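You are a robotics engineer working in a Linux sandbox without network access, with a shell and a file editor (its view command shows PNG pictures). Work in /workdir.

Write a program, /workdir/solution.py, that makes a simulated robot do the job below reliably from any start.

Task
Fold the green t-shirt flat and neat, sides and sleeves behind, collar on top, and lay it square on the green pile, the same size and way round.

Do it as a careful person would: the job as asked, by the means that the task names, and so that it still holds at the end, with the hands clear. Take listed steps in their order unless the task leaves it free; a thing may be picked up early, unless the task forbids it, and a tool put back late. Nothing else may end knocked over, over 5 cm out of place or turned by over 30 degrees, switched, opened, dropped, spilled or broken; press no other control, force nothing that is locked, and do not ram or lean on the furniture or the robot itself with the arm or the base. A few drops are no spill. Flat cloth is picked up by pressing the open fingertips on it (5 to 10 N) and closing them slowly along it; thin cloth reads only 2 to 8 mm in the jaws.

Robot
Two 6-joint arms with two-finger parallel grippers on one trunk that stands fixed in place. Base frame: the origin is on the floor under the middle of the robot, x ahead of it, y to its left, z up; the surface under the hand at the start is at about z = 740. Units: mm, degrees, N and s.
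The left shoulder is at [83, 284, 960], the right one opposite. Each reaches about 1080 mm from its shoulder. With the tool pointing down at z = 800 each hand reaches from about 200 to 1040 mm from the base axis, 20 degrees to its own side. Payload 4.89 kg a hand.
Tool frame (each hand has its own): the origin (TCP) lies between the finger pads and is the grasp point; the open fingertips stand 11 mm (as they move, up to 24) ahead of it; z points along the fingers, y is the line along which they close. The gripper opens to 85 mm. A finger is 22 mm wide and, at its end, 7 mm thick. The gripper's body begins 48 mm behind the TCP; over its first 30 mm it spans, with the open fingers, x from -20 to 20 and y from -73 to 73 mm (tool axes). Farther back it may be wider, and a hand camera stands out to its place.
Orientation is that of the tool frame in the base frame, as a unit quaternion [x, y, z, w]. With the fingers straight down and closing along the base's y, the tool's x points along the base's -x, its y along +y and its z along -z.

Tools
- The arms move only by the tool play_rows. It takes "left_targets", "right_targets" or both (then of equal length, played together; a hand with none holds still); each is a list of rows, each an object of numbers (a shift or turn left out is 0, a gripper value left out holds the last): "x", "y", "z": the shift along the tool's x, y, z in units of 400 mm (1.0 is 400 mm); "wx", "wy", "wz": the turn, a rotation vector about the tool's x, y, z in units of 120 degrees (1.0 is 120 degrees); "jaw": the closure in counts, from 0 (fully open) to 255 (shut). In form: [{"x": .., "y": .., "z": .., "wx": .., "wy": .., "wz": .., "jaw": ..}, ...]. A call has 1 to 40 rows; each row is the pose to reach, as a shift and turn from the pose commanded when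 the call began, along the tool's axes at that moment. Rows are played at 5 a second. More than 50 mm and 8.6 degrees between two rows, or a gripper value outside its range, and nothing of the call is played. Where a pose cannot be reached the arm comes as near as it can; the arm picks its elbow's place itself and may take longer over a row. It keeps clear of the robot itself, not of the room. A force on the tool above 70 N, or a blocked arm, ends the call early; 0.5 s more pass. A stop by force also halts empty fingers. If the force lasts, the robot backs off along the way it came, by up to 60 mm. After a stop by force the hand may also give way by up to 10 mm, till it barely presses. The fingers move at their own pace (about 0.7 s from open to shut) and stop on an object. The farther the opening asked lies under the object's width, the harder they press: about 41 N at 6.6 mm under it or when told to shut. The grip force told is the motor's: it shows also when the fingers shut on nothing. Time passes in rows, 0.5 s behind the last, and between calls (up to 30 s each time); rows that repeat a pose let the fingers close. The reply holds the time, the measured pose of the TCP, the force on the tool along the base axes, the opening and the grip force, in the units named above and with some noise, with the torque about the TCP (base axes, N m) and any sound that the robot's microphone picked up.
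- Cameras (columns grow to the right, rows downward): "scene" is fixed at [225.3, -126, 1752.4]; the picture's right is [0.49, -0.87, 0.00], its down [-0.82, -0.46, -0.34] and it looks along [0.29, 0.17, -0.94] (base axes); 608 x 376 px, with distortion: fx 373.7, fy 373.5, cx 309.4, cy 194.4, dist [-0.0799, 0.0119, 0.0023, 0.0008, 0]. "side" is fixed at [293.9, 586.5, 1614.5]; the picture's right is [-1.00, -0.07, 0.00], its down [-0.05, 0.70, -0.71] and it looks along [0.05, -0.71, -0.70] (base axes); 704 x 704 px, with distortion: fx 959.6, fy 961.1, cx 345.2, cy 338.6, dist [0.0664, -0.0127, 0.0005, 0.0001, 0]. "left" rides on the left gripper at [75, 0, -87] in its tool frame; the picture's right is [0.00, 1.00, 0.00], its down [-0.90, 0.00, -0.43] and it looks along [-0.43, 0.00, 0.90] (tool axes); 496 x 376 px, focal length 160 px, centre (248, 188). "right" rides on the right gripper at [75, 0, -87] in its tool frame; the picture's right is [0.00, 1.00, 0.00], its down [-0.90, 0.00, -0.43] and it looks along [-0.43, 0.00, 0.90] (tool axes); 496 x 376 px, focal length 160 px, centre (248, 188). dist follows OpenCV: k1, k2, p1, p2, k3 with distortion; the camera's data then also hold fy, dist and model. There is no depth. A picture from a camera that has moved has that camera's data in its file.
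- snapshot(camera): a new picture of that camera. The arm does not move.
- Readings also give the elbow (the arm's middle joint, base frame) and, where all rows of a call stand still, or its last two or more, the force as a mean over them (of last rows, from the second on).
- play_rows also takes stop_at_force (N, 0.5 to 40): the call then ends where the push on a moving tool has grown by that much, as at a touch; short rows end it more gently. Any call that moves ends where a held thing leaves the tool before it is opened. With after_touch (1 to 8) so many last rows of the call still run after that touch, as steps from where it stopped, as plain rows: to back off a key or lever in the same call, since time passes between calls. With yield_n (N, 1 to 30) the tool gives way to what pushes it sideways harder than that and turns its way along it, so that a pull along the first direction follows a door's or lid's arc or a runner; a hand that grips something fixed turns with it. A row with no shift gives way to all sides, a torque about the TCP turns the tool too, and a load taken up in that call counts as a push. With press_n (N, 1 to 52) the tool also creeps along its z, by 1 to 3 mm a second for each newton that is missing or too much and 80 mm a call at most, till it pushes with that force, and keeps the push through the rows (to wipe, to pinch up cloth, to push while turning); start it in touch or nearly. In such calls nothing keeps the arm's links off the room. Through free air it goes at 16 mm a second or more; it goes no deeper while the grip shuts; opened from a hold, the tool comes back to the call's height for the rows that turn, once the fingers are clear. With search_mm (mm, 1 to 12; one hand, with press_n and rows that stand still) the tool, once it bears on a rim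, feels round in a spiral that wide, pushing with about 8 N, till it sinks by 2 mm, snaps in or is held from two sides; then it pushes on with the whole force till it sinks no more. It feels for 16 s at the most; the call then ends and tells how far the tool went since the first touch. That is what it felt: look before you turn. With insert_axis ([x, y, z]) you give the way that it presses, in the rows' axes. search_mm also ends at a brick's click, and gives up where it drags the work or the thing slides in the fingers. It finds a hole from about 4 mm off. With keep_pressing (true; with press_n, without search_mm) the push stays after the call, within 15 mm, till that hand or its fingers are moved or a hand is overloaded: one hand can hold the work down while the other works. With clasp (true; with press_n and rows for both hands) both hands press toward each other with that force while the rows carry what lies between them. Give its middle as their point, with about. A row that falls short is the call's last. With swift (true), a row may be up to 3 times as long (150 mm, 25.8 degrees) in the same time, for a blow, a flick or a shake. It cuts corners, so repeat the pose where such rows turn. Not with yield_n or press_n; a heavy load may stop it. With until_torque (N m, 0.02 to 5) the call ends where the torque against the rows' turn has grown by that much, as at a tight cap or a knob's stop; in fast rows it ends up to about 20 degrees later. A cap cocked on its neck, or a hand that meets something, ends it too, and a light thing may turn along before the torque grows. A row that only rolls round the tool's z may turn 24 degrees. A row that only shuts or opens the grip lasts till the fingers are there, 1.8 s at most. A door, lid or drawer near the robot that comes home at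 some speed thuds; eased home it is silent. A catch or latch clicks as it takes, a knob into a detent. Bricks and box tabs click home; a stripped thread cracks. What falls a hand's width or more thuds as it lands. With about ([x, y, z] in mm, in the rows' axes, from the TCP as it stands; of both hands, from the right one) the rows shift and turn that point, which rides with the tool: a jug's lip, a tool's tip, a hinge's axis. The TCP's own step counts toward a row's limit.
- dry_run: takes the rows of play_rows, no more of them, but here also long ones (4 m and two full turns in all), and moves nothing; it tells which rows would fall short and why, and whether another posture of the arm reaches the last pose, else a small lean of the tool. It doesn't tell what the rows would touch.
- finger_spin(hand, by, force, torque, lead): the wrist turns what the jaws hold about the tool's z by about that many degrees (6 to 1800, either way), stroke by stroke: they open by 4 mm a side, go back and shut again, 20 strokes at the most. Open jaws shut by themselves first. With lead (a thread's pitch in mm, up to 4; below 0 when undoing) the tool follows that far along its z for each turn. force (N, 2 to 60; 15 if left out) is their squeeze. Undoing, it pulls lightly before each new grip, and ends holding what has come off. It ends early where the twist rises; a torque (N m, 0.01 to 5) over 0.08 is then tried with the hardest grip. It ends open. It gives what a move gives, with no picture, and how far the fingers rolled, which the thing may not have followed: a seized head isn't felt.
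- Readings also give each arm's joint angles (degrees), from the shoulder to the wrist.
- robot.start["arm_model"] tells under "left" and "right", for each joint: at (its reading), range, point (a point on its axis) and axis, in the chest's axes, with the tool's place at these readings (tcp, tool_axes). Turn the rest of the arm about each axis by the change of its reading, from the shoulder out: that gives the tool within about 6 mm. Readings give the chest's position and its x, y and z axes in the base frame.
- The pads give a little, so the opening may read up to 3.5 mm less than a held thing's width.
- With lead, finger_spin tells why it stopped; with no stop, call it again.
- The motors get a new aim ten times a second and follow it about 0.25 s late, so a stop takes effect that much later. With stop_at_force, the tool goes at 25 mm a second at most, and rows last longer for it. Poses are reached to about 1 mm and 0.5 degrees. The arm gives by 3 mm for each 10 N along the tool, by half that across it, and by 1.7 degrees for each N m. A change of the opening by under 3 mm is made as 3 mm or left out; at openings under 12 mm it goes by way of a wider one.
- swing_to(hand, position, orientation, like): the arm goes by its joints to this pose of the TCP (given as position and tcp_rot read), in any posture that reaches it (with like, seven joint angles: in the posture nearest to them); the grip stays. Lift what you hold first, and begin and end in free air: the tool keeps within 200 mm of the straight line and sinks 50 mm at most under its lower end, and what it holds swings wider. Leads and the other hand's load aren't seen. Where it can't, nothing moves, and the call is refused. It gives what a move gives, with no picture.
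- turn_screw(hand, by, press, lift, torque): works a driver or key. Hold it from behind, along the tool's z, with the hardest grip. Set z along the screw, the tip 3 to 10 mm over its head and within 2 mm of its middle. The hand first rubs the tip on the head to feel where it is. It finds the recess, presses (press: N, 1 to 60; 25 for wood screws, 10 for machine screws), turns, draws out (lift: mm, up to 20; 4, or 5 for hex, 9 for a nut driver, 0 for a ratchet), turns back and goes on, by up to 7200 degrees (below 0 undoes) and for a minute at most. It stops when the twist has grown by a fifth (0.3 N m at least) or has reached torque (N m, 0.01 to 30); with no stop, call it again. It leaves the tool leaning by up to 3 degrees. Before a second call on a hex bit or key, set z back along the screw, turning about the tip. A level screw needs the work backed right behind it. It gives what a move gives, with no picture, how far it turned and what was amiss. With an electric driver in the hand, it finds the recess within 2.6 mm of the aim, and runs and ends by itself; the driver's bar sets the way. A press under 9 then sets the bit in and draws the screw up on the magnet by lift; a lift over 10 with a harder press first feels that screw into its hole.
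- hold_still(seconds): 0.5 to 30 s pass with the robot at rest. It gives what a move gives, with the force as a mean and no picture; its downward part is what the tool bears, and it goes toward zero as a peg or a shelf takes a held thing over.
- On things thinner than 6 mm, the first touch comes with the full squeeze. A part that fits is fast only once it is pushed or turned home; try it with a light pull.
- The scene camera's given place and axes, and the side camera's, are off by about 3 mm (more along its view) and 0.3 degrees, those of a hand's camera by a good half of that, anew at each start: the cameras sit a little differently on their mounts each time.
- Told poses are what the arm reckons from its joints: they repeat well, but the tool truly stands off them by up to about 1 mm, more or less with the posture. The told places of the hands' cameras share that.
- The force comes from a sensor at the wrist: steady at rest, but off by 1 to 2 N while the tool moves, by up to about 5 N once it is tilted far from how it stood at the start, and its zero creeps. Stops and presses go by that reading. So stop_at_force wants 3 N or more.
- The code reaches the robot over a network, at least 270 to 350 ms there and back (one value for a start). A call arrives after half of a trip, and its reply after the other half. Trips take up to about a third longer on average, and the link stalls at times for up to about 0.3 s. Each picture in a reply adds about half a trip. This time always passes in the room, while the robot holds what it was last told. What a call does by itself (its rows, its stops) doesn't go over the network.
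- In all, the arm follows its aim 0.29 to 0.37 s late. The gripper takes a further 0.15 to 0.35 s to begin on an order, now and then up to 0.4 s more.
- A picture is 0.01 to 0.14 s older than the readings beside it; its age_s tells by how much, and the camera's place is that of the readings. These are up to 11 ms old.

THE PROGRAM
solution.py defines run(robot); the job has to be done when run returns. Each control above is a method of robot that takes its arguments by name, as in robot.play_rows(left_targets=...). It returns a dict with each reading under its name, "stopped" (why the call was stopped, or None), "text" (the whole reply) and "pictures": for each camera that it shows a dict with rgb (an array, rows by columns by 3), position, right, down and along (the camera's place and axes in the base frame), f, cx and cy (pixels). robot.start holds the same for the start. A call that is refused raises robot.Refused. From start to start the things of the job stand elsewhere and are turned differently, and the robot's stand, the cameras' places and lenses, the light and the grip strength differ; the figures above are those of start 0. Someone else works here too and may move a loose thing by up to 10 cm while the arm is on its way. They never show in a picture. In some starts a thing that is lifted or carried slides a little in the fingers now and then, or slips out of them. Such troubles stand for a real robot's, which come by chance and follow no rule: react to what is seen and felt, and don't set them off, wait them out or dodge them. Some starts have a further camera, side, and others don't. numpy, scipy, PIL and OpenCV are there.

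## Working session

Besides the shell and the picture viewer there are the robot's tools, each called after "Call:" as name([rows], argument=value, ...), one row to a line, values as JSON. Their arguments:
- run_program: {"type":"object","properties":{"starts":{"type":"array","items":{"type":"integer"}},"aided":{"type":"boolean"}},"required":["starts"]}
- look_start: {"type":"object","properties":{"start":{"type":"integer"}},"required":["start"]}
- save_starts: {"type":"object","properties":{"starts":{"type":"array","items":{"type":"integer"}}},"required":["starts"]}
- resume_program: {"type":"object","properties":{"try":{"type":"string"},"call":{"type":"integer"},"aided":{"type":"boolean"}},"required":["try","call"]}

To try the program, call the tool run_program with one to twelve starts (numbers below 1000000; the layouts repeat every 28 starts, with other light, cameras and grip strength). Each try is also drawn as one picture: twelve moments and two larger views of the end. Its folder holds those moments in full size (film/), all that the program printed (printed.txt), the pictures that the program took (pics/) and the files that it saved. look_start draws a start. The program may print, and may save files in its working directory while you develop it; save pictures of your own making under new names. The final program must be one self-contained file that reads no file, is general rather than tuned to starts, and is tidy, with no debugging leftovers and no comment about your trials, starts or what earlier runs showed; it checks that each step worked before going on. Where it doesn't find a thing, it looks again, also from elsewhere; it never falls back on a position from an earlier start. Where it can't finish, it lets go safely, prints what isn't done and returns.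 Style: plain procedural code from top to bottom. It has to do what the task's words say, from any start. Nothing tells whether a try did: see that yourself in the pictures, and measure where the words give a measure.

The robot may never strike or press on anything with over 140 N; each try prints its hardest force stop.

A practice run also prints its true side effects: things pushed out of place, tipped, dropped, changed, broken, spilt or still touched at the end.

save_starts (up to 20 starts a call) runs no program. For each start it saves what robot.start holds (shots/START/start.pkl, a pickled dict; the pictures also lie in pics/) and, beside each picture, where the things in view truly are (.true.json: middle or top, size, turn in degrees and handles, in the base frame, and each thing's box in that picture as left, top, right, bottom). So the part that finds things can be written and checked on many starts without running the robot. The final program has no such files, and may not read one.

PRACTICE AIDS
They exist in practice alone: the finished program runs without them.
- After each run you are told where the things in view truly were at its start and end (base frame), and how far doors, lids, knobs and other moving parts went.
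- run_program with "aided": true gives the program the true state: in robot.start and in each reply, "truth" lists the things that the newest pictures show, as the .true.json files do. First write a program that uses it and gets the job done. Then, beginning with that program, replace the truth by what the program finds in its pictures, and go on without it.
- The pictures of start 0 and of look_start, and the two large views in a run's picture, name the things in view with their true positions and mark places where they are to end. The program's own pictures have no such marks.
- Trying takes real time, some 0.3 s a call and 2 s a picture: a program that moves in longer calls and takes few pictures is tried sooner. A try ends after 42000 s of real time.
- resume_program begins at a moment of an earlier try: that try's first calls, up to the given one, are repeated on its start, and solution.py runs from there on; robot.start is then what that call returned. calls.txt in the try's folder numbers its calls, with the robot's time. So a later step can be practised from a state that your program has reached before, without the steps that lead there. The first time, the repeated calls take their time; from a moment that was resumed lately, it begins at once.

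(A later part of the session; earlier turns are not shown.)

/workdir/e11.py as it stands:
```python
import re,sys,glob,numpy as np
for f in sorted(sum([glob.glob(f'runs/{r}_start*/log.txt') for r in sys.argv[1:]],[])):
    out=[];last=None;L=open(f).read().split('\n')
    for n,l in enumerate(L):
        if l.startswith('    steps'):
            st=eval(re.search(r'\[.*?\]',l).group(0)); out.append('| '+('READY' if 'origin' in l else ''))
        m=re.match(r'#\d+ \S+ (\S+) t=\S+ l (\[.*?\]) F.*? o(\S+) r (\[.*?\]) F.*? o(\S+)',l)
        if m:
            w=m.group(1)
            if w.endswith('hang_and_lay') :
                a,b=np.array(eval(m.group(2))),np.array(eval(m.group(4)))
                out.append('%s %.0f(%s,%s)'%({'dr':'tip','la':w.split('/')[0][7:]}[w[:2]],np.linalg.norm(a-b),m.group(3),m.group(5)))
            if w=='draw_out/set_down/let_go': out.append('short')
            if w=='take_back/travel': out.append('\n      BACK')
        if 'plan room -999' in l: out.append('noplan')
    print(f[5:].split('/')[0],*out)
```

```bash
cd /workdir; sed -n 600,885p core.py; cat dev.py variants.py build.sh ms.sh
```

```text
    return dict(centre=centre, ahead=ahead, length=front + back, width=left + right)


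def logo(view, mask):
    """The middle of the flame within a mask and the direction in which it points, or None."""
    flames = blobs(view["flame"] & mask, 2, 400)
    if not flames:
        return None
    flame = GRID[flames[0]].mean(0)
    near, blue = mask & (norm(GRID - flame) < 115) & ~view["wood"], view["image"][..., 2]
    letters = GRID[near & (blue > 1.5 * np.median(blue[near]))]
    return (flame, unit(flame - letters.mean(0))) if len(letters) * PIXEL ** 2 > 1000 else None


def spot_pile(view):
    """The middle of the squarest piece of cloth that shows a logo, or None."""
    best = None
    for part in blobs(view["cloth"], 30, 25000):
        points = outline(part)
        centre, size, _ = cv2.minAreaRect(points.astype(np.float32))
        fill = area(points) / (size[0] * size[1])
        if fill > 0.82 and (view["flame"] & part).any() and (best is None or fill > best[0]):
            best = fill, np.array(centre)


def top_height(pictures, centre):
    """The height at which two pictures agree on the print round the centre."""
    patch = np.stack(np.meshgrid(np.arange(-60, 61, 2), np.arange(-60, 61, 2)), -1) + centre
    heights, scores = np.arange(TABLE, TABLE + 150), []
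    for z in heights:
        points = np.dstack([patch, np.full(patch.shape[:2], z)])
        a, b = [sample(picture, points)[0][..., 0].ravel() for picture in pictures]
        scores.append(np.corrcoef(a, b)[0, 1])
    return heights[np.nanargmax(scores)]


def look_at_pile(centre):
    """Two pictures from the right hand, the second from straight above the centre."""
    pictures = []
    for shift in (xy(0, 170), xy(0, 0)):
        travel({"left": rest_pose("left"), "right": viewpoint("right", at(centre + shift, TABLE + 40), 350, 0)})
        pictures.append(look("right"))
    return pictures


def measure_pile(centre):
    """Look at the pile from close by. Returns its rectangle, with ahead toward the collar, or None."""
    for _ in range(3):
        pictures = look_at_pile(centre)
        view = overhead(pictures[1:], TABLE + 40)
        parts = [part for part in blobs(view["cloth"], 20, 25000) if logo(view, part)]
        if not parts:
            return None
        part = min(parts, key=lambda part: norm(GRID[part].mean(0) - centre))
        seen_at, flame = GRID[part].mean(0).astype(float), logo(view, part)[0]
        if norm(seen_at - centre) < 35:
            top = top_height(pictures, flame)
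            view = overhead(pictures[1:], top - 10)
            part = min(blobs(view["cloth"], 20, 25000), key=lambda part: norm(GRID[part].mean(0) - centre))
            mark = logo(view, part)
            return mark and dict(rectangle(outline(part), mark[1]), top=top + 4, flame=mark[0])
        centre = seen_at
    return None


def find_pile():
    """Note where the table and the pile are. Returns a view of the table, or None."""
    for x in (560, 760, 400):
        view = find_table(x)
        centre = view and spot_pile(view)
        state["pile"] = None if centre is None else measure_pile(centre)
        if state["pile"]:
            return view
    return None


def follow_pile():
    """Measure the pile anew, as it may have been moved. A measure that the shirt spoils is passed over."""
    pile = measure_pile(state["pile"]["centre"])
    if pile and all(abs(pile[key] - state["pile"][key]) < 10 for key in ("length", "width", "top")):
        state["pile"] = pile


def pile_corners(margin=0):
    pile = state["pile"]
    ahead, left = pile["ahead"] * (pile["length"] / 2 + margin), left_of(pile["ahead"]) * (pile["width"] / 2 + margin)
    return pile["centre"] + np.array([ahead + left, ahead - left, -ahead - left, -ahead + left])


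def pile_shadow(view):
    """The part of a view that the pile fills."""
    foot, mask = pile_corners(16), np.zeros(GRID.shape[:2], np.uint8)
    eye = min(view["eyes"], key=lambda eye: norm(eye[:2] - state["pile"]["centre"]))
    top = eye[:2] + (foot - eye[:2]) * (eye[2] - view["z"]) / (eye[2] - state["pile"]["top"])
    cv2.fillConvexPoly(mask, cv2.convexHull(to_pixels(np.r_[foot, top]).astype(np.int32)), 1)
    return mask > 0


def shirt_in(view):
    """The mask of the shirt in a view, or None."""
    parts = blobs(view["cloth"] & ~pile_shadow(view))
    return parts[0] if parts else None


def find_shirt(centre, height=420, z=TABLE + 4):
    """Look for the shirt round the centre, then all over the table. Returns a view with its mask and outline, or None."""
    middle = (state["table"]["near"] + state["table"]["far"]) / 2 - 40
    found = None
    for _ in range(3):
        view = survey(centre, height, z)
        mask = shirt_in(view)
        if mask is None:
            mask = shirt_in(overhead(scan(middle, False) + scan(middle, True)))
            if mask is None:
                break
        else:
            found = dict(view, shirt=mask, outline=outline(mask))
            if view["seen"][cv2.dilate(mask.astype(np.uint8), disc(8)) > 0].all():
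                break
        centre, height = GRID[mask].mean(0).astype(float), 420
    return found


def area(points):
    return cv2.contourArea(points.astype(np.float32))


def lies_open(points):
    return area(points) > 0.76 * HEM * LENGTH


def tip_grip(points, i):
    """Where to pinch the tip at point i of an outline, and the direction into the cloth."""
    inward = unit(points[np.arange(i - 22, i + 23) % len(points)].mean(0) - points[i])
    ahead = points[(i + 22) % len(points)] - points[i - 22]
    inward = unit(inward + unit(left_of(ahead)))
    return points[i] + (7 + bite()) * inward, bearing(inward)


def find_hem(points):
    """The hem's corners in an outline, in the order of the outline, or None."""
    before, after = points - np.roll(points, 25, 0), np.roll(points, -25, 0) - points
    bend = wrap(bearing(after) - bearing(before))
    corners = [i for i in np.flatnonzero(bend > 50) if bend[i] == bend[np.arange(i - 20, i + 21) % len(points)].max()]
    best, slack = None, 1.6 if lies_open(points) else 1
    for i, j in itertools.permutations(corners, 2):
        edge = points[np.arange(i, j if j > i else j + len(points)) % len(points)]
        along, width = unit(points[j] - points[i]), norm(points[j] - points[i])
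        bulge = abs((edge - points[i]) @ left_of(along)).max()
        if not 0.75 * HEM < width < 1.1 * HEM or bulge > 25 * slack:
            continue
        sides = [points[(k + way * np.arange(20, 70)) % len(points)] - points[k] for k, way in ((i, -1), (j, 1))]
        slant = max(abs(wrap(bearing(side) - bearing(along) - 90)).max() for side in sides)
        flaw = slant + bulge + abs(width - HEM) / 5
        if slant < 28 * slack and (best is None or flaw < best[0]):
            best = flaw, points[i], points[j]
    return best and best[1:]


def collar_tips(points, origin, ahead):
    """The foremost points of an outline on either side of a middle line."""
    u, v = in_frame(points, origin, ahead)
    return np.array([points[np.argmax(np.where(abs(v * way - 60) < 45, u, 0))] for way in (1, -1)])


def fit_body(points, origin, ahead, width=None):
    """Fit a frame (the hem's middle and the way to the collar) to an outline, with the shirt's measures. Else None.

    Given the spread shirt's width, the middle line is reckoned from a side that is still unfolded, if there is just one.
    """
    for _ in range(3):
        u, v = in_frame(points, origin, ahead)
        bands = [(u > 30) & (u < 130) & (v * way > 0) for way in (1, -1)] + [(u < 60) & (abs(v) < 70)]
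        if not (0.9 * LENGTH < u.max() < 1.1 * LENGTH and all(band.any() for band in bands)):
            return None
        sides = [np.median(v[band]) for band in bands[:2]]
        collar = collar_tips(points, origin, ahead)
        middle = np.mean(sides)
        if width and abs(middle) > 20 and 0.62 * width < sides[0] - sides[1] < 0.87 * width:
            middle = sides[int(middle < 0)] - np.sign(middle) * width / 2
        waist = origin + ahead * 80 + left_of(ahead) * middle
        origin = origin + ahead * np.median(u[bands[2]])
        ahead = unit(collar.mean(0) - waist)
        origin = waist + ahead * ((origin - waist) @ ahead)
    if not 72 < norm(collar[0] - collar[1]) < 130:
        return None
    return dict(origin=origin, ahead=ahead, length=(collar.mean(0) - origin) @ ahead, width=width or sides[0] - sides[1])


def side_profile(points, body, way):
    """How far one side of an outline lies from the middle line, at each of the STATIONS."""
    u, v = in_frame(points, body["origin"], body["ahead"])
    return np.array([(way * v)[abs(u - station) < 25].max(initial=0) for station in STATIONS])


def measure_body(points):
    """The frame of a shirt that lies spread flat, or None."""
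    hem = find_hem(points)
    body = hem and fit_body(points, (hem[0] + hem[1]) / 2, left_of(unit(hem[1] - hem[0])))
    if not body or body["width"] < 0.92 * HEM or body["length"] < 0.96 * LENGTH:
        return None
    sides = np.array([side_profile(points, body, way) for way in (1, -1)]) - body["width"] / 2
    square = abs((hem[1] - hem[0]) @ body["ahead"]) < 45 and abs(sides[:, :4]).max() < 24
    u, v = in_frame(points, body["origin"], body["ahead"])
    shoulders = v[u > 0.85 * body["length"]]       # these are narrow where a sleeve is tucked under
    return body if square and min(shoulders.max(), -shoulders.min()) > 0.44 * HEM else None


def measure_packet(points, ahead):
    """The frame (the fold's middle and the way to the collar) of a shirt that is folded to fit the pile, or None."""
    ahead, pile = -facing(points, -ahead), state["pile"]
    u, v = in_frame(points, 0, ahead)
    fits = abs(np.ptp(u) - 10 - pile["length"]) < 22 and abs(np.ptp(v) + 18 - pile["width"]) < 25
    if not fits or area(points) < 0.8 * np.ptp(u) * np.ptp(v):
        return None
    across = v[u < u.min() + 50]
    return dict(origin=ahead * np.median(u[u < u.min() + 15]) + left_of(ahead) * (across.max() + across.min()) / 2,
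                ahead=ahead, width=np.ptp(across))


def corner_grip(mask, direction, inset=14):
    """The point of a mask that lies farthest in a direction and that far inside."""
    inside = GRID[cv2.distanceTransform(mask.astype(np.uint8), cv2.DIST_L2, 5) * PIXEL >= inset + 1].astype(float)
    return inside[np.argmax(inside @ direction)]


# ---------------------------------------------------------------- spreading

def work_place():
    """Where the middle of the hem lies for folding: in reach of both arms, left of the pile. The collar points to the left."""
    near = state["table"]["near"]
    x = max(np.clip(near + 300, 555, 700), near + np.clip(790 - near, 210, 240))
    reach = np.sqrt(max(1030 ** 2 - (x + 100) ** 2, 0))
    return xy(x, max(pile_corners()[:, 1].max() + 70, -180, 420 - reach))


def hang_and_lay(view, grips, closing, lift, lays, spans, holding=(), inward=None):
    """Lift two points of the shirt, pull the cloth between them taut, and lay it down.

    lift and each of lays are lists of (middle of the hands, height, direction from the right hand to the left); the first
    of lays that the arms can follow is taken. spans has the width when lifted and the one expected. Inward is given when
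    the hands take an edge, not tips. Returns whether the shirt was laid down, or None where the arms can't do it.
    """
    slant, best = 0 if inward is None else 90, None
    for lay in lays:
        ways = {}
        for hand in HANDS:
            offset = slant + 180 * round((closing[hand] - lift[0][2] - slant) / 180)
            ways[hand] = [(grips[hand], closing[hand])]
            for keys, span in zip((lift, lay), spans):
                ways[hand] += [(at(middle + SIDE[hand] * toward(line) * span / 2, z), line + offset) for middle, z, line in keys]
        poses, room = plan(ways, holding)
        if best is None or room > best[0]:
            best = room, poses, lay
        if room > 12:
            break
    room, poses, lay = best
    if room < -45 and not holding:
        return None
    if not (poses and pinch({hand: poses[hand] for hand in HANDS if hand not in holding}, view, inward)
            and carry(poses, 1, 1 + len(lift), 60)):
        set_down()
        return False
    outward = at(toward(lift[-1][2]), 0)
    move({hand: [shifted(state["pose"][hand], SIDE[hand] * outward * (spans[1] - spans[0] + 90) / 2)] for hand in HANDS}, 10, stop_at_force=3)
    more = (norm(fingertips("left") - fingertips("right")) - 12 - spans[1]) / 2
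    poses = {hand: [[raised(hand, shifted(pose, SIDE[hand] * more * at(toward(key[2]), 0)), 0) for pose in leg]
                    for leg, key in zip(poses[hand][-len(lay):], lay)] for hand in HANDS}
    pause = 0 if inward is None else 2
    if not (all(map(holds, HANDS)) and (not pause or carry(poses, 0, pause, 44))):
        set_down()
        return False
    return lay_down(poses, pause, 44)


def lay_by_tips(grips, closing, holding=()):
    """Lay the shirt down from two tips, away from the robot. Returns the places of the tips, or None."""
    near = state["table"]["near"]
    y = min(work_place()[1] + 260, state["table"]["left"] - 280)
    start = max(near + 15, 370)
    end = min(start + 460, 975)
    middle = (grips["left"] + grips["right"])[:2] / 2
    line = 90 + wrap(bearing(grips["left"] - grips["right"]) - 90)
    span = min(norm(grips["left"] - grips["right"]) + 40, 470)
    lift = [(xy(start + 60, y), TABLE + 450, 90)]

# ================================================================ dev hooks
import os as _os, sys as _sys, time as _time, pickle as _pickle, traceback as _tb
_run, _overhead, _plan = run, overhead, plan
_D = dict(n=0, v=0, t0=0, truth=None)
def _shirt():
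    for t in _D['truth'] or []:
        if t['name'] == 'green t-shirt': return t
def _where():
    return '/'.join(f.name for f in _tb.extract_stack()[:-2] if f.name in globals() and f.name not in ('run', 'play', 'move', 'do_job', 'open_out', 'fold_and_stack') and not f.name.startswith('_'))
class _Log:
    def __init__(s, robot): s.robot = robot; s.start = robot.start; s.Refused = robot.Refused
    def __getattr__(s, name):
        def call(**kw):
            r = getattr(s.robot, name)(**kw); _D['n'] += 1
            if r.get('truth'): _D['truth'] = r['truth']
            if 'time' in r:
                P = [arm(h, np.array(r[h + '_position']), Rotation.from_quat(r[h + '_tcp_rot'])) for h in HANDS]
                print(f"#{_D['n']} [{_time.time() - _D['t0']:.0f}s] {_where()} t={r['time']}", *[f"{h[0]} {r[h + '_position']} F{r[h + '_ft_force']} o{r[h + '_opening']}" for h in HANDS], 'gap %.0f' % gap(P[0][0], P[1][0])[0], flush=True)
                extra = [l for l in r['text'].split('\n') if l and not l.startswith(('left_', 'right_', 'time', 'chest', 'left joints', 'right joints'))]
                if extra: print('    !', extra, [r[h + '_tcp_rot'] for h in HANDS])
            return r
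        return call
def overhead(pictures, z=TABLE + 4):
    view = _overhead(pictures, z); w = _where()
    if 'still_there' in w: return view
    _D['v'] += 1; name = 'v%02d' % _D['v']; t = _shirt()
    print('    view', name, 'after call', _D['n'], w, *(['truth', t['own_corners'], 'neck', t['neck'], 'open', t['lies_open'], 'top', t['top_z']] if t else []))
    _pickle.dump(([{k: v for k, v in p.items() if k != 'whole'} for p in pictures], z, _D['truth'], {k: state.get(k) for k in ('table', 'pile', 'balance')}, w), open(name + '.pkl', 'wb'))
    return view
def plan(ways, holding=()):
    poses, room = _plan(ways, holding)
    print('    plan room %.0f' % max(room, -999), *['\n      %s %s' % (h, [(int(arm(h, *q[-1])[1][0]), int(np.degrees(np.arccos(np.clip(-q[-1][1].apply(UP)[2], -1, 1)))), int(roll_of(h, q[-1]))) for q in w]) for h, w in (poses or {}).items()])
    return poses, room
_carry = carry
def carry(poses, start=1, end=None, step=48):
    r = _carry(poses, start, end, step)
    if end == 4:
        state['robot'].snapshot(camera='scene'); t = _shirt(); print('    hang', t and (t['own_corners'], t['corners'], t['neck']))
    return r
_fold_and_stack, _inspect_pile = fold_and_stack, inspect_pile
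def fold_and_stack(view, body):
    _D['cycle'] = _D.get('cycle', 0) + 1
    if _D['cycle'] > 1: VAR.update(VAR.get('second', {}))
    print('CYCLE', _D['cycle'], VAR)
    return _fold_and_stack(view, body)
def inspect_pile():
    there, neat = _inspect_pile(); print('    verdict', there, neat)
    return there, neat and not (VAR.get('redo') and _D['cycle'] == 1)
def run(robot):
    _sys.stdout = open('log.txt', 'w', buffering=1); _D['t0'] = _time.time(); _D['truth'] = robot.start.get('truth')
    np.set_printoptions(precision=2, suppress=True, legacy='1.25')
    k = int(_os.getcwd().split('start')[-1].split('_')[0]); exec(open('/workdir/variants.py').read(), dict(VAR=VAR, k=k)); print('VAR', VAR)
    print([t for t in _D['truth'] or [] if t['name'].startswith('folded')][:1])
    _run(_Log(robot))
L = [107, 97, 87, 111, 109, 90, 85, 88, 93, 99, 102, 110]
i = L.index(k) if k in L else k
VAR.update(steps=11, redo=True, waist=18, shoulder=17, depth=43, low=[-3, -8][i % 2], aim=[0, 2][i // 2 % 2],
           second=dict(once=True, low=[-8, -3][i % 2]))
cat /workdir/core.py /workdir/dev.py > /workdir/solution.py
sh build.sh
echo "$@" | tr ' ' '\n' | OMP_NUM_THREADS=1 xargs -P2 -I{} sh -c 'python3 mock.py {} $(( {} % 2 )) 2>&1 | tail -5'
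for k in "$@"; do python3 - $k <<'P'
import sys,re
k=sys.argv[1]; L=open(f'/tmp/m_start{k}/log.txt').read().split('\n'); out=[];pend=[]
for l in L:
    if 'plan room' in l: pend.append(l.split()[2])
    elif l.startswith('#') and pend: out.append(l.split()[2].split('/')[0][:9]+':'+','.join(pend)); pend=[]
g=min(int(l.split()[-1]) for l in L if l.startswith('#'))
print(k,*out,'| gap',g,re.findall(r't=(\S+)','\n'.join(l for l in L if l.startswith('#')))[-1],L[-2][:40])
P
done
```

```bash
cd /workdir; cat rv.py; python rv.py 015 rvall 6 99; python e11.py 015; ls runs | tail -15
```

```text
# views after take_back (survey and draw_out ones)
import re,sys
from vw import *
run=sys.argv[1]; out=sys.argv[2]; cols=int(sys.argv[3]); rows=[]; size=1900//cols
for k in sys.argv[4:]:
    log=open(f'runs/{run}_start{k}/log.txt').read()
    part=log[log.find('take_back'):] if 'take_back' in log and not out.endswith('all') else log
    part=part.split('\nCYCLE')[0]
    W=[(f'runs/{run}_start{k}/{v}.pkl',w) for v,w in re.findall(r'view (v\d+) after call \d+ (\S+)',part) if w.startswith(('find_shirt','draw_out'))]
    ims=[tile(f,400,size) for f,w in W]
    ims+=[np.zeros((size,size,3),np.uint8)]*((-len(ims))%cols)
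    rows+=[np.hstack(ims[i:i+cols]) for i in range(0,len(ims),cols)]
    print(k,re.findall(r'steps (\[.*?\])',part)[-1:])
cv2.imwrite(f'pics/{out}.png',np.vstack(rows))
99 ["['tip', 'hem', 'hem', 'hem', 'tip', 'hem', 'hem', 'hem', 'tip', 'hem', 'hem']"]
015_start102 |  tip 497(2.4,2.7) |  hem 345(3.2,2.4) |  hem 353(1.9,2.4) | READY 
      BACK |  |  hem 420(2.7,1.9) |  tip 433(4.3,3.2) |  hem 227(1.9,5.1) |  tip 495(4.3,4.1) |  hem 353(2.7,1.9) |  hem 356(2.7,1.9) | 
015_start107 |  tip 486(2.3,5.9) |  hem 344(3.3,2.3) | READY 
      BACK |  |  hem 420(2.6,2.6) |  tip 486(4.3,5.0) |  apex 503(3.3,4.0) |  hem 334(2.6,2.3) | READY
015_start109 |  tip 490(2.4,3.1) |  hem 331(2.7,2.0) | READY 
      BACK |  |  tip 574(3.1,3.7) |  apex 515(3.1,2.4) |  hem 347(2.0,1.7) |  tip 471(2.4,4.1) |  hem 335(3.1,2.7) | READY
015_start110 |  tip 502(2.7,3.6) |  hem 342(3.6,2.7) | READY 
      BACK |  |  tip 488(4.8,4.0) |  apex 515(3.1,2.3) |  hem 340(2.7,2.7) |  hem 337(2.7,3.1) | READY
015_start111 |  tip 453(2.4,4.4) |  hem 288(2.4,2.8) |  tip 522(2.8,3.6) |  hem 349(2.8,2.0) |  hem 353(2.8,3.2) | READY 
      BACK |  |  tip 529(3.2,4.0) |  apex 501(2.4,3.2) |  hem 341(2.0,1.6) |  hem 343(2.8,2.4) | READY
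015_start85 |  tip 468(2.4,3.6) |  hem 324(2.0,2.4) | READY 
      BACK |  tip 386(3.2,3.6) |  hem 314(1.6,1.6) |  hem 328(2.4,3.6) |  hem 336(2.8,3.6) |  tip 545(3.6,2.8) |  apex 427(3.6,3.2) |  hem 332(2.4,3.6) |  hem 332(3.2,2.8) | READY
015_start87 |  tip 494(2.3,4.0) |  apex 420(3.6,3.3) |  hem 415(4.0,2.6) |  tip 464(5.0,3.6) |  apex 413(4.0,2.6) | READY 
      BACK |  tip 456(6.9,4.3) |  hem 330(2.0,3.3) | READY
015_start88 |  tip 469(2.5,4.3) |  hem 347(1.9,1.6) | READY 
      BACK |  |  tip 408(4.0,4.0) |  apex 436(3.7,1.9) |  apex 503(2.5,4.0) |  hem 349(2.8,1.9) |  hem 348(2.5,2.5) | READY
015_start90 |  tip 464(2.4,3.5) |  hem 340(2.8,2.8) | READY 
      BACK |  tip 434(4.9,3.8) |  hem 335(2.8,3.5) | READY 
      BACK
015_start93 |  tip 504(2.5,3.5) |  apex 419(3.5,2.0) |  hem 350(4.0,3.2) | READY 
      BACK |  |  tip 509(2.8,3.2) |  apex 516(2.8,2.5) |  hem 353(2.5,2.5) |  hem 343(3.5,2.8) | READY
015_start97 |  tip 492(2.1,3.2) |  hem 346(3.2,2.1) | READY 
      BACK |  |  tip 486(4.4,3.2) |  hem 348(3.2,2.5) |  hem 348(2.5,2.5) | READY
015_start99 |  tip 459(2.4,4.9) |  noplan hem 335(3.5,3.1) |  hem 345(3.1,3.1) |  hem 354(3.1,3.1) |  tip 441(3.5,3.1) |  noplan hem 323(3.5,3.1) |  noplan hem 337(3.5,2.8) |  hem 340(3.1,3.5) |  tip 444(2.4,2.8) |  noplan hem 338(3.1,3.1) |  noplan hem 333(3.5,2.8) | 
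014_start76
014_start79
015_start102
015_start107
015_start109
015_start110
015_start111
015_start85
015_start87
015_start88
015_start90
015_start93
015_start97
015_start99
mock
```

View /workdir/pics/rvall.png

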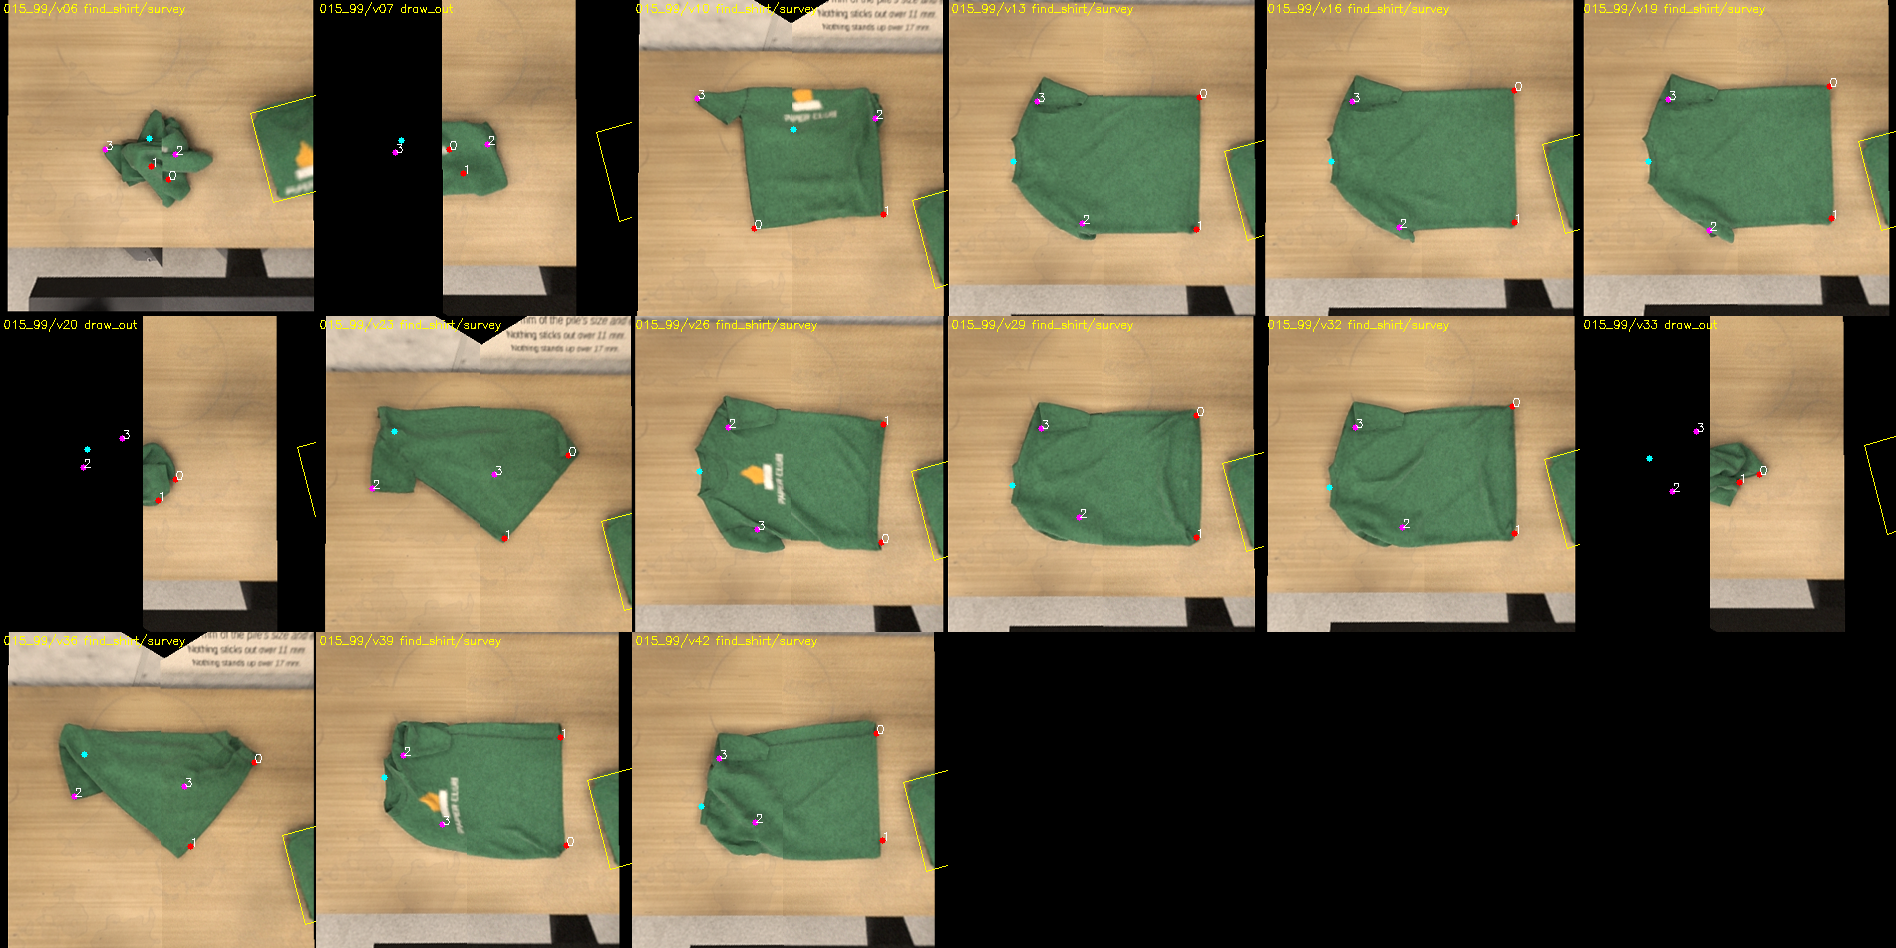

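```bash
cd /workdir; awk '/view v10 /,/view v19 /' runs/015_start99/log.txt | cut -c1-260; ls runs/015_start99 runs/015_start99/film; python lay.py | head -40
```

```text
    view v10 after call 35 find_shirt/survey truth [[508.0, 410.0, 742.0], [543.0, 82.0, 752.0], [788.0, 103.0, 748.0], [838.0, 554.0, 744.0]] neck [759.0, 310.0, 742.0] open 0.67 top 781.0
    steps ['tip'] None
    plan room -999
    plan room -24 
      left [(42, 0, 83), (130, 0, 83), (33, 0, 29), (44, 7, -17), (88, 0, -8), (130, 0, 3), (130, 0, 9), (65, 0, 14), (52, 0, 15), (52, 0, 16)] 
      right [(42, 0, 61), (93, 0, 63), (2, 29, 7), (-6, 76, -15), (41, 49, -20), (103, 6, -47), (110, 0, -49), (65, 0, -45), (52, 0, -44), (52, 0, -43)]
    plan room 3 
      left [(42, 0, 83), (130, 0, 83), (41, 0, 33), (76, 14, -8), (92, 0, 0), (130, 0, 8), (130, 0, 9), (65, 0, 14), (52, 0, 15), (52, 0, 16)] 
      right [(42, 0, 61), (93, 0, 63), (2, 30, 14), (-8, 75, -32), (33, 39, -4), (88, 0, -41), (110, 0, -49), (65, 0, -45), (52, 0, -44), (52, 0, -43)]
    plan room 17 
      left [(42, 0, 83), (130, 0, 83), (50, 0, 38), (80, 13, 0), (99, 0, 8), (129, 0, 12), (130, 0, 9), (65, 0, 14), (52, 0, 15), (52, 0, 16)] 
      right [(42, 0, 61), (93, 0, 63), (1, 29, 22), (6, 76, -48), (14, 29, -18), (100, 0, -34), (110, 0, -49), (65, 0, -45), (52, 0, -44), (52, 0, -43)]
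#36 [1643s] lay_by_hem/hang_and_lay/pinch/travel t=87.1 l [510.1, 392.3, 820.2] F[-0.6, 0.5, 1.5] o45.5 r [544.3, 96.4, 820.9] F[0.4, 0.2, 0.1] o45.8 gap 153
#38 [1674s] lay_by_hem/hang_and_lay/pinch t=90.9 l [510.1, 392.1, 766.2] F[-0.5, 0.4, 0.9] o45.5 r [544.1, 96.5, 766.5] F[0.6, 0.1, 0.4] o45.8 gap 152
#39 [1763s] lay_by_hem/hang_and_lay/pinch t=93.8 l [530.6, 394.4, 766.6] F[-2.3, -1.0, 7.8] o3.5 r [565.4, 99.2, 766.4] F[-2.3, -0.3, 8.1] o3.1 gap 152
#40 [1849s] lay_by_hem/hang_and_lay/carry/carry t=96.1 l [590.3, 401.1, 963.6] F[-0.7, 0.3, -0.8] o3.5 r [623.2, 105.2, 963.2] F[-0.3, -0.2, -0.7] o3.1 gap 153
#41 [1922s] lay_by_hem/hang_and_lay t=98.2 l [587.9, 419.9, 963.3] F[0.8, -1.4, 0.1] o3.5 r [625.5, 87.0, 963.7] F[0.2, 2.0, -0.1] o3.1 gap 190
    ! ["stopped in row 4 (left hand): the force on the tool changed by as much as was asked; the commanded pose now lies on the row's line, as far along as the tool got"] [[0.746, -0.666, 0.002, 0.0], [0.746, -0.666, -0.002, -0.002]]
#42 [2139s] lay_by_hem/hang_and_lay/carry/carry t=103.8 l [681.7, 694.7, 1250.9] F[-0.1, -0.2, -0.4] o3.5 r [431.0, 485.3, 1241.3] F[-1.0, 0.8, -1.2] o2.8 gap 48
#43 [2301s] lay_by_hem/hang_and_lay/lay_down/carry/carry t=110.1 l [716.1, 97.1, 776.4] F[-0.6, 0.8, 0.2] o3.5 r [393.9, 97.4, 775.9] F[0.1, 0.9, 0.2] o2.8 gap 103
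#44 [2368s] lay_by_hem/hang_and_lay/lay_down t=112.4 l [715.9, 81.7, 775.9] F[-0.6, 0.7, 0.1] o32.5 r [393.2, 81.9, 776.2] F[0.3, 0.8, 0.1] o31.8 gap 104
#45 [2400s] follow_pile/measure_pile/look_at_pile/travel t=115.5 l [470.1, 470.1, 1079.8] F[-0.5, 0.3, 0.2] o32.5 r [566.3, 47.3, 1039.1] F[-0.3, -0.1, -0.3] o31.8 gap 301
#47 [2406s] follow_pile/measure_pile/look_at_pile/travel t=117.9 l [469.8, 470.6, 1079.8] F[-0.3, 0.1, 0.6] o32.5 r [566.8, -122.0, 1040.2] F[0.1, 0.2, 0.2] o31.8 gap 363
    view v11 after call 48 follow_pile/measure_pile truth [[718.0, 71.0, 756.0], [382.0, 78.0, 752.0], [399.0, 368.0, 746.0], [706.0, 481.0, 757.0]] neck [555.0, 541.0, 742.0] open 0.87 top 768.0
    view v12 after call 48 follow_pile/measure_pile truth [[718.0, 71.0, 756.0], [382.0, 78.0, 752.0], [399.0, 368.0, 746.0], [706.0, 481.0, 757.0]] neck [555.0, 541.0, 742.0] open 0.87 top 768.0
#49 [2418s] find_shirt/survey/travel t=121.8 l [555.6, 577.7, 1074.1] F[-0.6, 0.0, 0.6] o32.5 r [555.3, 55.8, 1073.5] F[-0.3, -0.6, -0.4] o31.8 gap 324
    view v13 after call 51 find_shirt/survey truth [[718.0, 71.0, 756.0], [382.0, 78.0, 752.0], [399.0, 368.0, 746.0], [706.0, 481.0, 757.0]] neck [555.0, 541.0, 742.0] open 0.87 top 768.0
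    steps ['tip', 'hem'] None
    plan room -55 
      left [(42, 0, 15), (130, 0, 10), (46, 6, -8), (49, 6, -26), (89, 0, -18), (130, 0, 0), (130, 0, 9), (65, 0, 14), (52, 0, 15), (52, 0, 16)] 
      right [(42, 0, 134), (111, 0, 130), (14, 39, 122), (-19, 76, 90), (12, 49, 115), (88, 6, 126), (111, 0, 130), (65, 0, 134), (52, 0, 135), (52, 0, 136)]
    plan room -24 
      left [(42, 0, 15), (130, 0, 10), (47, 6, -4), (44, 7, -17), (88, 0, -8), (130, 0, 3), (130, 0, 9), (65, 0, 14), (52, 0, 15), (52, 0, 16)] 
      right [(42, 0, 134), (111, 0, 130), (27, 39, 129), (-6, 76, 104), (8, 39, 132), (103, 6, 132), (111, 0, 130), (65, 0, 134), (52, 0, 135), (52, 0, 136)]
    plan room 3 
      left [(42, 0, 15), (130, 0, 10), (49, 7, 0), (43, 7, -8), (92, 0, 0), (130, 0, 8), (130, 0, 9), (65, 0, 14), (52, 0, 15), (52, 0, 16)] 
      right [(42, 0, 134), (111, 0, 130), (-1, 29, 137), (-8, 76, 117), (33, 39, 145), (88, 0, 138), (111, 0, 130), (65, 0, 134), (52, 0, 135), (52, 0, 136)]
    plan room 17 
      left [(42, 0, 15), (130, 0, 10), (52, 6, 4), (80, 13, 0), (99, 0, 8), (130, 0, 12), (130, 0, 9), (65, 0, 14), (52, 0, 15), (52, 0, 16)] 
      right [(42, 0, -45), (130, 0, -49), (59, 62, -44), (6, 76, -48), (14, 29, -18), (100, 0, -34), (110, 0, -49), (65, 0, -45), (52, 0, -44), (52, 0, -43)]
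#52 [2443s] lay_by_hem/hang_and_lay/pinch/travel t=130.3 l [707.8, 73.9, 821.2] F[0.1, 0.4, 0.0] o45.5 r [391.5, 78.4, 821.3] F[0.0, -0.2, 0.2] o45.8 gap 102
#54 [2469s] lay_by_hem/hang_and_lay/pinch t=134.0 l [708.2, 74.0, 766.0] F[-0.6, 0.0, 0.9] o45.5 r [392.0, 77.8, 766.0] F[-0.1, -0.1, 0.4] o45.8 gap 111
#55 [2546s] lay_by_hem/hang_and_lay/pinch t=136.7 l [709.2, 93.6, 766.5] F[-0.4, -1.6, 7.7] o3.1 r [393.3, 98.6, 766.1] F[-0.6, -2.0, 6.6] o3.1 gap 106
#56 [2613s] lay_by_hem/hang_and_lay/carry/carry t=139.1 l [708.0, 155.6, 962.6] F[-0.1, 0.1, 0.2] o3.1 r [391.8, 157.9, 962.6] F[-0.1, -0.1, -0.3] o3.1 gap 59
#57 [2658s] lay_by_hem/hang_and_lay t=140.9 l [722.4, 155.9, 961.7] F[-1.4, 0.2, 0.1] o3.1 r [377.8, 158.1, 962.0] F[1.9, 0.0, -0.2] o3.1 gap 36
    ! ["stopped in row 4 (right hand): the force on the tool changed by as much as was asked; the commanded pose now lies on the row's line, as far along as the tool got"] [[0.008, 1.0, 0.001, -0.001], [0.008, 1.0, 0.001, 0.001]]
#58 [2790s] lay_by_hem/hang_and_lay/carry/carry t=146.0 l [685.0, 697.7, 1251.9] F[-0.6, -0.6, -0.3] o3.1 r [426.4, 483.7, 1242.9] F[-1.1, 0.8, -1.4] o3.1 gap 39
#59 [2969s] lay_by_hem/hang_and_lay/lay_down/carry/carry t=151.5 l [721.5, 96.4, 775.7] F[-0.8, -0.2, 0.3] o3.1 r [389.5, 96.4, 775.5] F[0.5, 0.2, 0.3] o3.1 gap 98
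#60 [3034s] lay_by_hem/hang_and_lay/lay_down t=153.8 l [721.5, 81.1, 776.1] F[0.2, 0.3, -0.5] o31.8 r [387.9, 81.6, 775.9] F[0.3, 0.4, 0.2] o31.8 gap 100
#61 [3046s] follow_pile/measure_pile/look_at_pile/travel t=156.9 l [469.4, 470.7, 1079.9] F[0.4, -0.3, 0.8] o31.8 r [566.6, 47.5, 1039.5] F[-0.6, 0.0, -0.4] o31.8 gap 302
#63 [3054s] follow_pile/measure_pile/look_at_pile/travel t=159.3 l [470.5, 469.4, 1079.5] F[-0.6, 0.2, 0.7] o31.8 r [566.8, -122.2, 1039.8] F[0.2, 0.2, -0.2] o31.8 gap 364
    view v14 after call 64 follow_pile/measure_pile truth [[719.0, 80.0, 758.0], [384.0, 80.0, 751.0], [370.0, 370.0, 741.0], [691.0, 488.0, 757.0]] neck [539.0, 543.0, 742.0] open 0.87 top 769.0
    view v15 after call 64 follow_pile/measure_pile truth [[719.0, 80.0, 758.0], [384.0, 80.0, 751.0], [370.0, 370.0, 741.0], [691.0, 488.0, 757.0]] neck [539.0, 543.0, 742.0] open 0.87 top 769.0
#65 [3065s] find_shirt/survey/travel t=163.2 l [554.9, 578.2, 1074.9] F[-0.1, 0.0, 0.3] o31.8 r [555.5, 55.3, 1073.7] F[-0.2, 0.0, -0.1] o31.8 gap 325
    view v16 after call 67 find_shirt/survey truth [[719.0, 80.0, 758.0], [384.0, 80.0, 751.0], [370.0, 370.0, 741.0], [691.0, 488.0, 757.0]] neck [539.0, 543.0, 742.0] open 0.87 top 769.0
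    steps ['tip', 'hem', 'hem'] None
    plan room -55 
      left [(42, 0, 15), (130, 0, 11), (41, 6, -10), (43, 6, -28), (89, 0, -18), (130, 0, 0), (130, 0, 9), (65, 0, 14), (52, 0, 15), (52, 0, 16)] 
      right [(42, 0, 135), (107, 0, 132), (60, 61, 114), (-19, 76, 90), (12, 49, 115), (88, 6, 126), (111, 0, 130), (65, 0, 134), (52, 0, 135), (52, 0, 136)]
    plan room -24 
      left [(42, 0, 15), (130, 0, 11), (49, 7, -3), (44, 7, -17), (88, 0, -8), (130, 0, 3), (130, 0, 9), (65, 0, 14), (52, 0, 15), (52, 0, 16)] 
      right [(42, 0, 135), (107, 0, 132), (28, 39, 130), (-6, 76, 104), (8, 39, 132), (103, 6, 132), (111, 0, 130), (65, 0, 134), (52, 0, 135), (52, 0, 136)]
    plan room 3 
      left [(42, 0, 15), (130, 0, 11), (51, 6, 0), (43, 7, -8), (92, 0, 0), (130, 0, 8), (130, 0, 9), (65, 0, 14), (52, 0, 15), (52, 0, 16)] 
      right [(42, 0, 135), (107, 0, 132), (0, 29, 138), (-8, 76, 117), (33, 39, 145), (88, 0, 138), (111, 0, 130), (65, 0, 134), (52, 0, 135), (52, 0, 136)]
    plan room 17 
      left [(42, 0, 15), (130, 0, 11), (54, 6, 5), (80, 13, 0), (99, 0, 8), (129, 0, 12), (130, 0, 9), (65, 0, 14), (52, 0, 15), (52, 0, 16)] 
      right [(42, 0, -44), (129, 0, -47), (82, 50, -37), (6, 76, -48), (14, 29, -18), (100, 0, -34), (110, 0, -49), (65, 0, -45), (52, 0, -44), (52, 0, -43)]
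#68 [3098s] lay_by_hem/hang_and_lay/pinch/travel t=173.0 l [709.9, 84.0, 820.7] F[0.4, -0.7, -0.4] o45.8 r [388.7, 78.2, 821.1] F[0.1, -0.2, 0.5] o45.8 gap 102
#70 [3144s] lay_by_hem/hang_and_lay/pinch t=176.7 l [710.2, 83.6, 766.3] F[0.2, -0.2, 0.9] o45.8 r [387.6, 78.1, 766.3] F[-0.3, -0.2, 0.4] o45.8 gap 111
#71 [3257s] lay_by_hem/hang_and_lay/pinch t=179.4 l [710.9, 103.9, 766.5] F[-0.8, -2.2, 7.1] o3.1 r [388.1, 99.3, 766.1] F[0.3, -1.8, 6.4] o3.1 gap 105
#72 [3321s] lay_by_hem/hang_and_lay/carry/carry t=181.7 l [708.4, 165.7, 962.0] F[-0.7, -0.1, -0.8] o3.1 r [386.6, 157.9, 963.4] F[0.2, 0.1, -0.3] o3.1 gap 58
#73 [3367s] lay_by_hem/hang_and_lay t=183.8 l [724.6, 165.0, 961.5] F[-2.4, -0.5, -0.2] o3.1 r [371.0, 157.5, 963.2] F[2.3, 0.5, -0.6] o3.1 gap 32
    ! ["stopped in row 4 (left hand): the force on the tool changed by as much as was asked; the commanded pose now lies on the row's line, as far along as the tool got"] [[-0.009, 1.0, 0.0, -0.003], [-0.01, 1.0, 0.003, 0.0]]
#74 [3513s] lay_by_hem/hang_and_lay/carry/carry t=188.9 l [689.2, 701.6, 1251.5] F[-0.1, -0.4, -0.1] o3.1 r [422.6, 481.2, 1241.6] F[-1.1, 1.6, -1.3] o2.8 gap 32
#75 [3694s] lay_by_hem/hang_and_lay/lay_down/carry/carry t=194.5 l [725.3, 95.9, 775.8] F[-0.9, 0.3, 0.8] o3.1 r [384.8, 96.5, 776.5] F[0.6, 0.4, 0.2] o2.8 gap 92
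#76 [3778s] lay_by_hem/hang_and_lay/lay_down t=196.8 l [726.2, 82.1, 776.3] F[0.1, 0.4, 0.0] o31.8 r [383.7, 81.9, 775.1] F[0.1, 0.7, -0.3] o31.8 gap 96
#77 [3795s] follow_pile/measure_pile/look_at_pile/travel t=200.0 l [469.7, 470.1, 1079.9] F[-0.1, -0.5, 0.2] o31.8 r [566.5, 47.4, 1039.9] F[-0.4, 0.2, -0.4] o31.8 gap 301
#79 [3804s] follow_pile/measure_pile/look_at_pile/travel t=202.3 l [470.2, 469.6, 1079.9] F[0.3, 0.4, -0.3] o31.8 r [567.0, -121.6, 1039.6] F[0.2, -0.1, 0.0] o31.8 gap 364
    view v17 after call 80 follow_pile/measure_pile truth [[720.0, 81.0, 757.0], [385.0, 77.0, 752.0], [356.0, 384.0, 741.0], [687.0, 488.0, 757.0]] neck [531.0, 540.0, 742.0] open 0.87 top 772.0
    view v18 after call 80 follow_pile/measure_pile truth [[720.0, 81.0, 757.0], [385.0, 77.0, 752.0], [356.0, 384.0, 741.0], [687.0, 488.0, 757.0]] neck [531.0, 540.0, 742.0] open 0.87 top 772.0
#81 [3816s] find_shirt/survey/travel t=206.4 l [554.9, 578.3, 1074.0] F[-0.1, -0.2, 0.1] o31.8 r [556.0, 55.0, 1074.1] F[0.3, 0.2, -0.1] o31.8 gap 326
    view v19 after call 83 find_shirt/survey truth [[720.0, 81.0, 757.0], [385.0, 77.0, 752.0], [356.0, 384.0, 741.0], [687.0, 488.0, 757.0]] neck [531.0, 540.0, 742.0] open 0.87 top 772.0
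runs/015_start99:
calls.txt
film
film.png
log.txt
pics
printed.txt
solution.py
v01.pkl
v02.pkl
v03.pkl
v04.pkl
v05.pkl
v06.pkl
v07.pkl
v08.pkl
v09.pkl
v10.pkl
v11.pkl
v12.pkl
v13.pkl
v14.pkl
v15.pkl
v16.pkl
v17.pkl
v18.pkl
v19.pkl
v20.pkl
v21.pkl
v22.pkl
v23.pkl
v24.pkl
v25.pkl
v26.pkl
v27.pkl
v28.pkl
v29.pkl
v30.pkl
v31.pkl
v32.pkl
v33.pkl
v34.pkl
v35.pkl
v36.pkl
v37.pkl
v38.pkl
v39.pkl
v40.pkl
v41.pkl
v42.pkl
v43.pkl
v44.pkl

runs/015_start99/film:
00_0s.png
01_25s.png
02_47s.png
03_73s.png
04_110s.png
05_152s.png
06_184s.png
07_235s.png
08_307s.png
09_384s.png
10_459s.png
11_550s.png
0 {'near': 188, 'far': 902, 'left': 652, 'right': -756} heap [404.  13.] pile [ 486. -365.] -24 place [ 555. -155.]
1 {'near': 190, 'far': 908, 'left': 548, 'right': -856} heap [366. -85.] pile [ 428. -357.] 15 place [ 555. -159.]
2 {'near': 288, 'far': 1008, 'left': 648, 'right': -756} heap [557.  42.] pile [ 616. -265.] -15 place [588. -67.]
3 {'near': 338, 'far': 1058, 'left': 502, 'right': -902} heap [592. -86.] pile [ 620. -555.] 11 place [ 638. -180.]
4 {'near': 342, 'far': 1060, 'left': 648, 'right': -758} heap [555. -35.] pile [ 586. -389.] 8 place [ 642. -180.]
5 {'near': 538, 'far': 1258, 'left': 598, 'right': -804} heap [705.  26.] pile [ 734. -291.] 1 place [ 778. -117.]
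6 {'near': 586, 'far': 1310, 'left': 750, 'right': -648} heap [801. 141.] pile [ 906. -247.] -5 place [796. -65.]
7 {'near': 286, 'far': 1004, 'left': 650, 'right': -756} heap [526.   5.] pile [ 583. -383.] -17 place [ 586. -180.]
8 {'near': 190, 'far': 908, 'left': 748, 'right': -654} heap [461.  93.] pile [ 483. -262.] -23 place [555. -53.]
9 {'near': 242, 'far': 958, 'left': 596, 'right': -802} heap [474. -42.] pile [ 457. -395.] -3 place [ 555. -180.]
10 {'near': 338, 'far': 1058, 'left': 598, 'right': -804} heap [631. -44.] pile [ 659. -412.] 28 place [ 638. -180.]
11 {'near': 392, 'far': 1114, 'left': 698, 'right': -700} heap [597.  30.] pile [ 648. -232.] -15 place [692. -34.]
12 {'near': 492, 'far': 1204, 'left': 746, 'right': -654} heap [747. 117.] pile [ 698. -286.] -19 place [732. -82.]
13 {'near': 538, 'far': 1254, 'left': 598, 'right': -806} heap [720.  30.] pile [ 777. -309.] -17 place [ 778. -108.]
14 {'near': 338, 'far': 1058, 'left': 798, 'right': -602} heap [590. 167.] pile [ 641. -230.] 18 place [638. -27.]
15 {'near': 238, 'far': 960, 'left': 800, 'right': -604} heap [472. 232.] pile [ 500. -120.] 15 place [555.  78.]
16 {'near': 242, 'far': 958, 'left': 646, 'right': -752} heap [406. -13.] pile [ 565. -277.] 31 place [555. -61.]
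17 {'near': 192, 'far': 906, 'left': 546, 'right': -856} heap [443. -71.] pile [ 416. -391.] 22 place [ 555. -180.]
18 {'near': 236, 'far': 958, 'left': 704, 'right': -700} heap [427.  59.] pile [ 485. -265.] 8 place [555. -78.]
19 {'near': 240, 'far': 958, 'left': 598, 'right': -806} heap [517.  11.] pile [ 433. -369.] 18 place [ 555. -166.]
20 {'near': 438, 'far': 1158, 'left': 600, 'right': -806} heap [667.  26.] pile [ 644. -474.] 25 place [ 700. -180.]
21 {'near': 238, 'far': 960, 'left': 600, 'right': -804} heap [451. -32.] pile [ 457. -385.] -8 place [ 555. -180.]
22 {'near': 342, 'far': 1054, 'left': 598, 'right': -798} heap [507.  17.] pile [ 603. -454.] -21 place [ 642. -180.]
23 {'near': 340, 'far': 1060, 'left': 400, 'right': -1004} heap [ 535. -173.] pile [ 582. -604.] 19 place [ 640. -180.]
24 {'near': 331, 'far': 1031, 'left': 641, 'right': -759} heap [546.  41.] pile [ 540. -440.] 17 place [ 631. -180.]
25 {'near': 466, 'far': 1166, 'left': 686, 'right': -714} heap [681.  86.] pile [ 759. -379.] 6 place [ 706. -180.]
26 {'near': 191, 'far': 891, 'left': 585, 'right': -815} heap [406. -15.] pile [ 523. -392.] 6 place [ 555. -180.]
27 {'near': 391, 'far': 1091, 'left': 492, 'right': -908} heap [ 606. -108.] pile [ 641. -443.] -6 place [ 691. -180.]
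```

```bash
cd /workdir; python e11.py 012 013 014 | grep -v BACK
```

```text
012_start36 |  tip 501(2.4,3.6) |  hem 336(2.8,3.2) | READY
012_start39 |  tip 482(2.6,3.5) |  hem 331(3.2,3.5) | READY
012_start41 |  tip 507(2.5,2.9) |  apex 408(3.6,2.5) |  hem 309(2.2,1.4) | READY
012_start42 |  tip 507(2.3,3.6) |  hem 337(2.3,2.0) |  hem 346(2.3,3.2) | READY
012_start43 |  tip 501(2.4,3.6) |  hem 352(1.9,2.9) |  hem 339(1.9,2.9) | READY
012_start44 |  tip 458(2.2,4.1) |  hem 329(3.3,2.2) | READY
012_start45 |  tip 517(2.5,2.9) |  |  tip 481(3.6,3.2) |  apex 432(2.9,3.2) |  hem 344(2.9,3.2) | 
012_start47 |  tip 493(2.4,4.4) |  hem 345(2.8,2.8) | READY
012_start48 |  tip 495(2.4,4.4) |  hem 330(2.9,2.9) | READY
012_start51 |  tip 490(2.4,3.7) |  hem 339(2.4,2.4) | READY
012_start59 |  tip 510(2.3,3.6) |  hem 345(2.9,2.3) | READY
012_start62 |  tip 483(2.2,3.0) |  noplan noplan noplan noplan |  tip 487(3.0,3.7) |  hem 343(3.0,2.2) | READY
013_start37 |  tip 493(2.2,3.3) |  apex 410(3.7,3.0) |  hem 355(1.9,1.9) | READY
013_start38 |  tip 493(2.4,4.0) |  hem 347(3.6,2.0) | READY
013_start40 |  tip 467(2.4,3.7) |  hem 312(3.7,2.4) |  hem 331(2.4,2.7) | READY
013_start46 |  tip 491(2.4,4.0) |  hem 345(2.8,2.8) |  hem 352(2.8,3.2) | READY
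013_start49 |  tip 454(2.4,4.3) |  hem 344(2.4,2.4) | READY
013_start50 |  tip 497(2.4,3.1) |  hem 334(2.9,3.1) | READY
013_start52 |  tip 466(2.3,4.4) |  hem 350(2.7,2.3) | READY
013_start53 |  tip 493(2.4,4.3) |  hem 345(4.1,3.2) | READY
013_start54 |  tip 488(2.4,3.2) |  hem 335(3.5,3.2) | READY
013_start55 |  tip 459(2.0,4.0) |  hem 347(2.8,3.6) | READY
013_start58 |  tip 466(2.3,4.6) |  hem 338(2.7,2.7) |  hem 340(3.4,3.4) | READY
013_start60 |  tip 480(2.4,6.4) |  hem 345(2.0,2.4) | READY
014_start56 |  tip 494(2.8,4.0) |  hem 339(2.8,3.2) | READY 
014_start57 |  tip 500(2.4,3.5) |  hem 345(2.4,2.9) | READY 
014_start61 |  tip 455(2.4,2.4) |  hem 350(3.5,2.4) | READY 
014_start63 |  tip 500(2.4,4.4) |  hem 342(2.4,2.0) |  hem 350(2.4,2.8) | READY 
014_start64 |  tip 457(2.4,3.9) |  hem 344(2.4,2.7) |  hem 344(3.3,2.7) | READY 
014_start67 |  tip 475(2.4,4.4) |  noplan hem 348(2.4,1.5) |  hem 355(3.3,2.4) | READY 
014_start68 |  tip 468(2.5,3.2) |  hem 343(2.5,1.4) |  hem 347(2.2,2.5) | READY 
014_start69 |  tip 446(2.8,4.5) |  hem 346(3.5,2.5) | READY 
014_start70 |  tip 503(2.3,3.2) |  hem 322(2.9,3.2) | READY 
014_start72 |  tip 485(2.4,3.1) |  hem 335(3.1,3.1) | READY 
014_start76 |  tip 451(2.9,5.2) |  hem 329(2.9,2.9) |  hem 341(3.6,3.2) | READY 
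014_start79 |  tip 472(2.4,5.6) |  hem 344(2.8,2.0) | READY 
```

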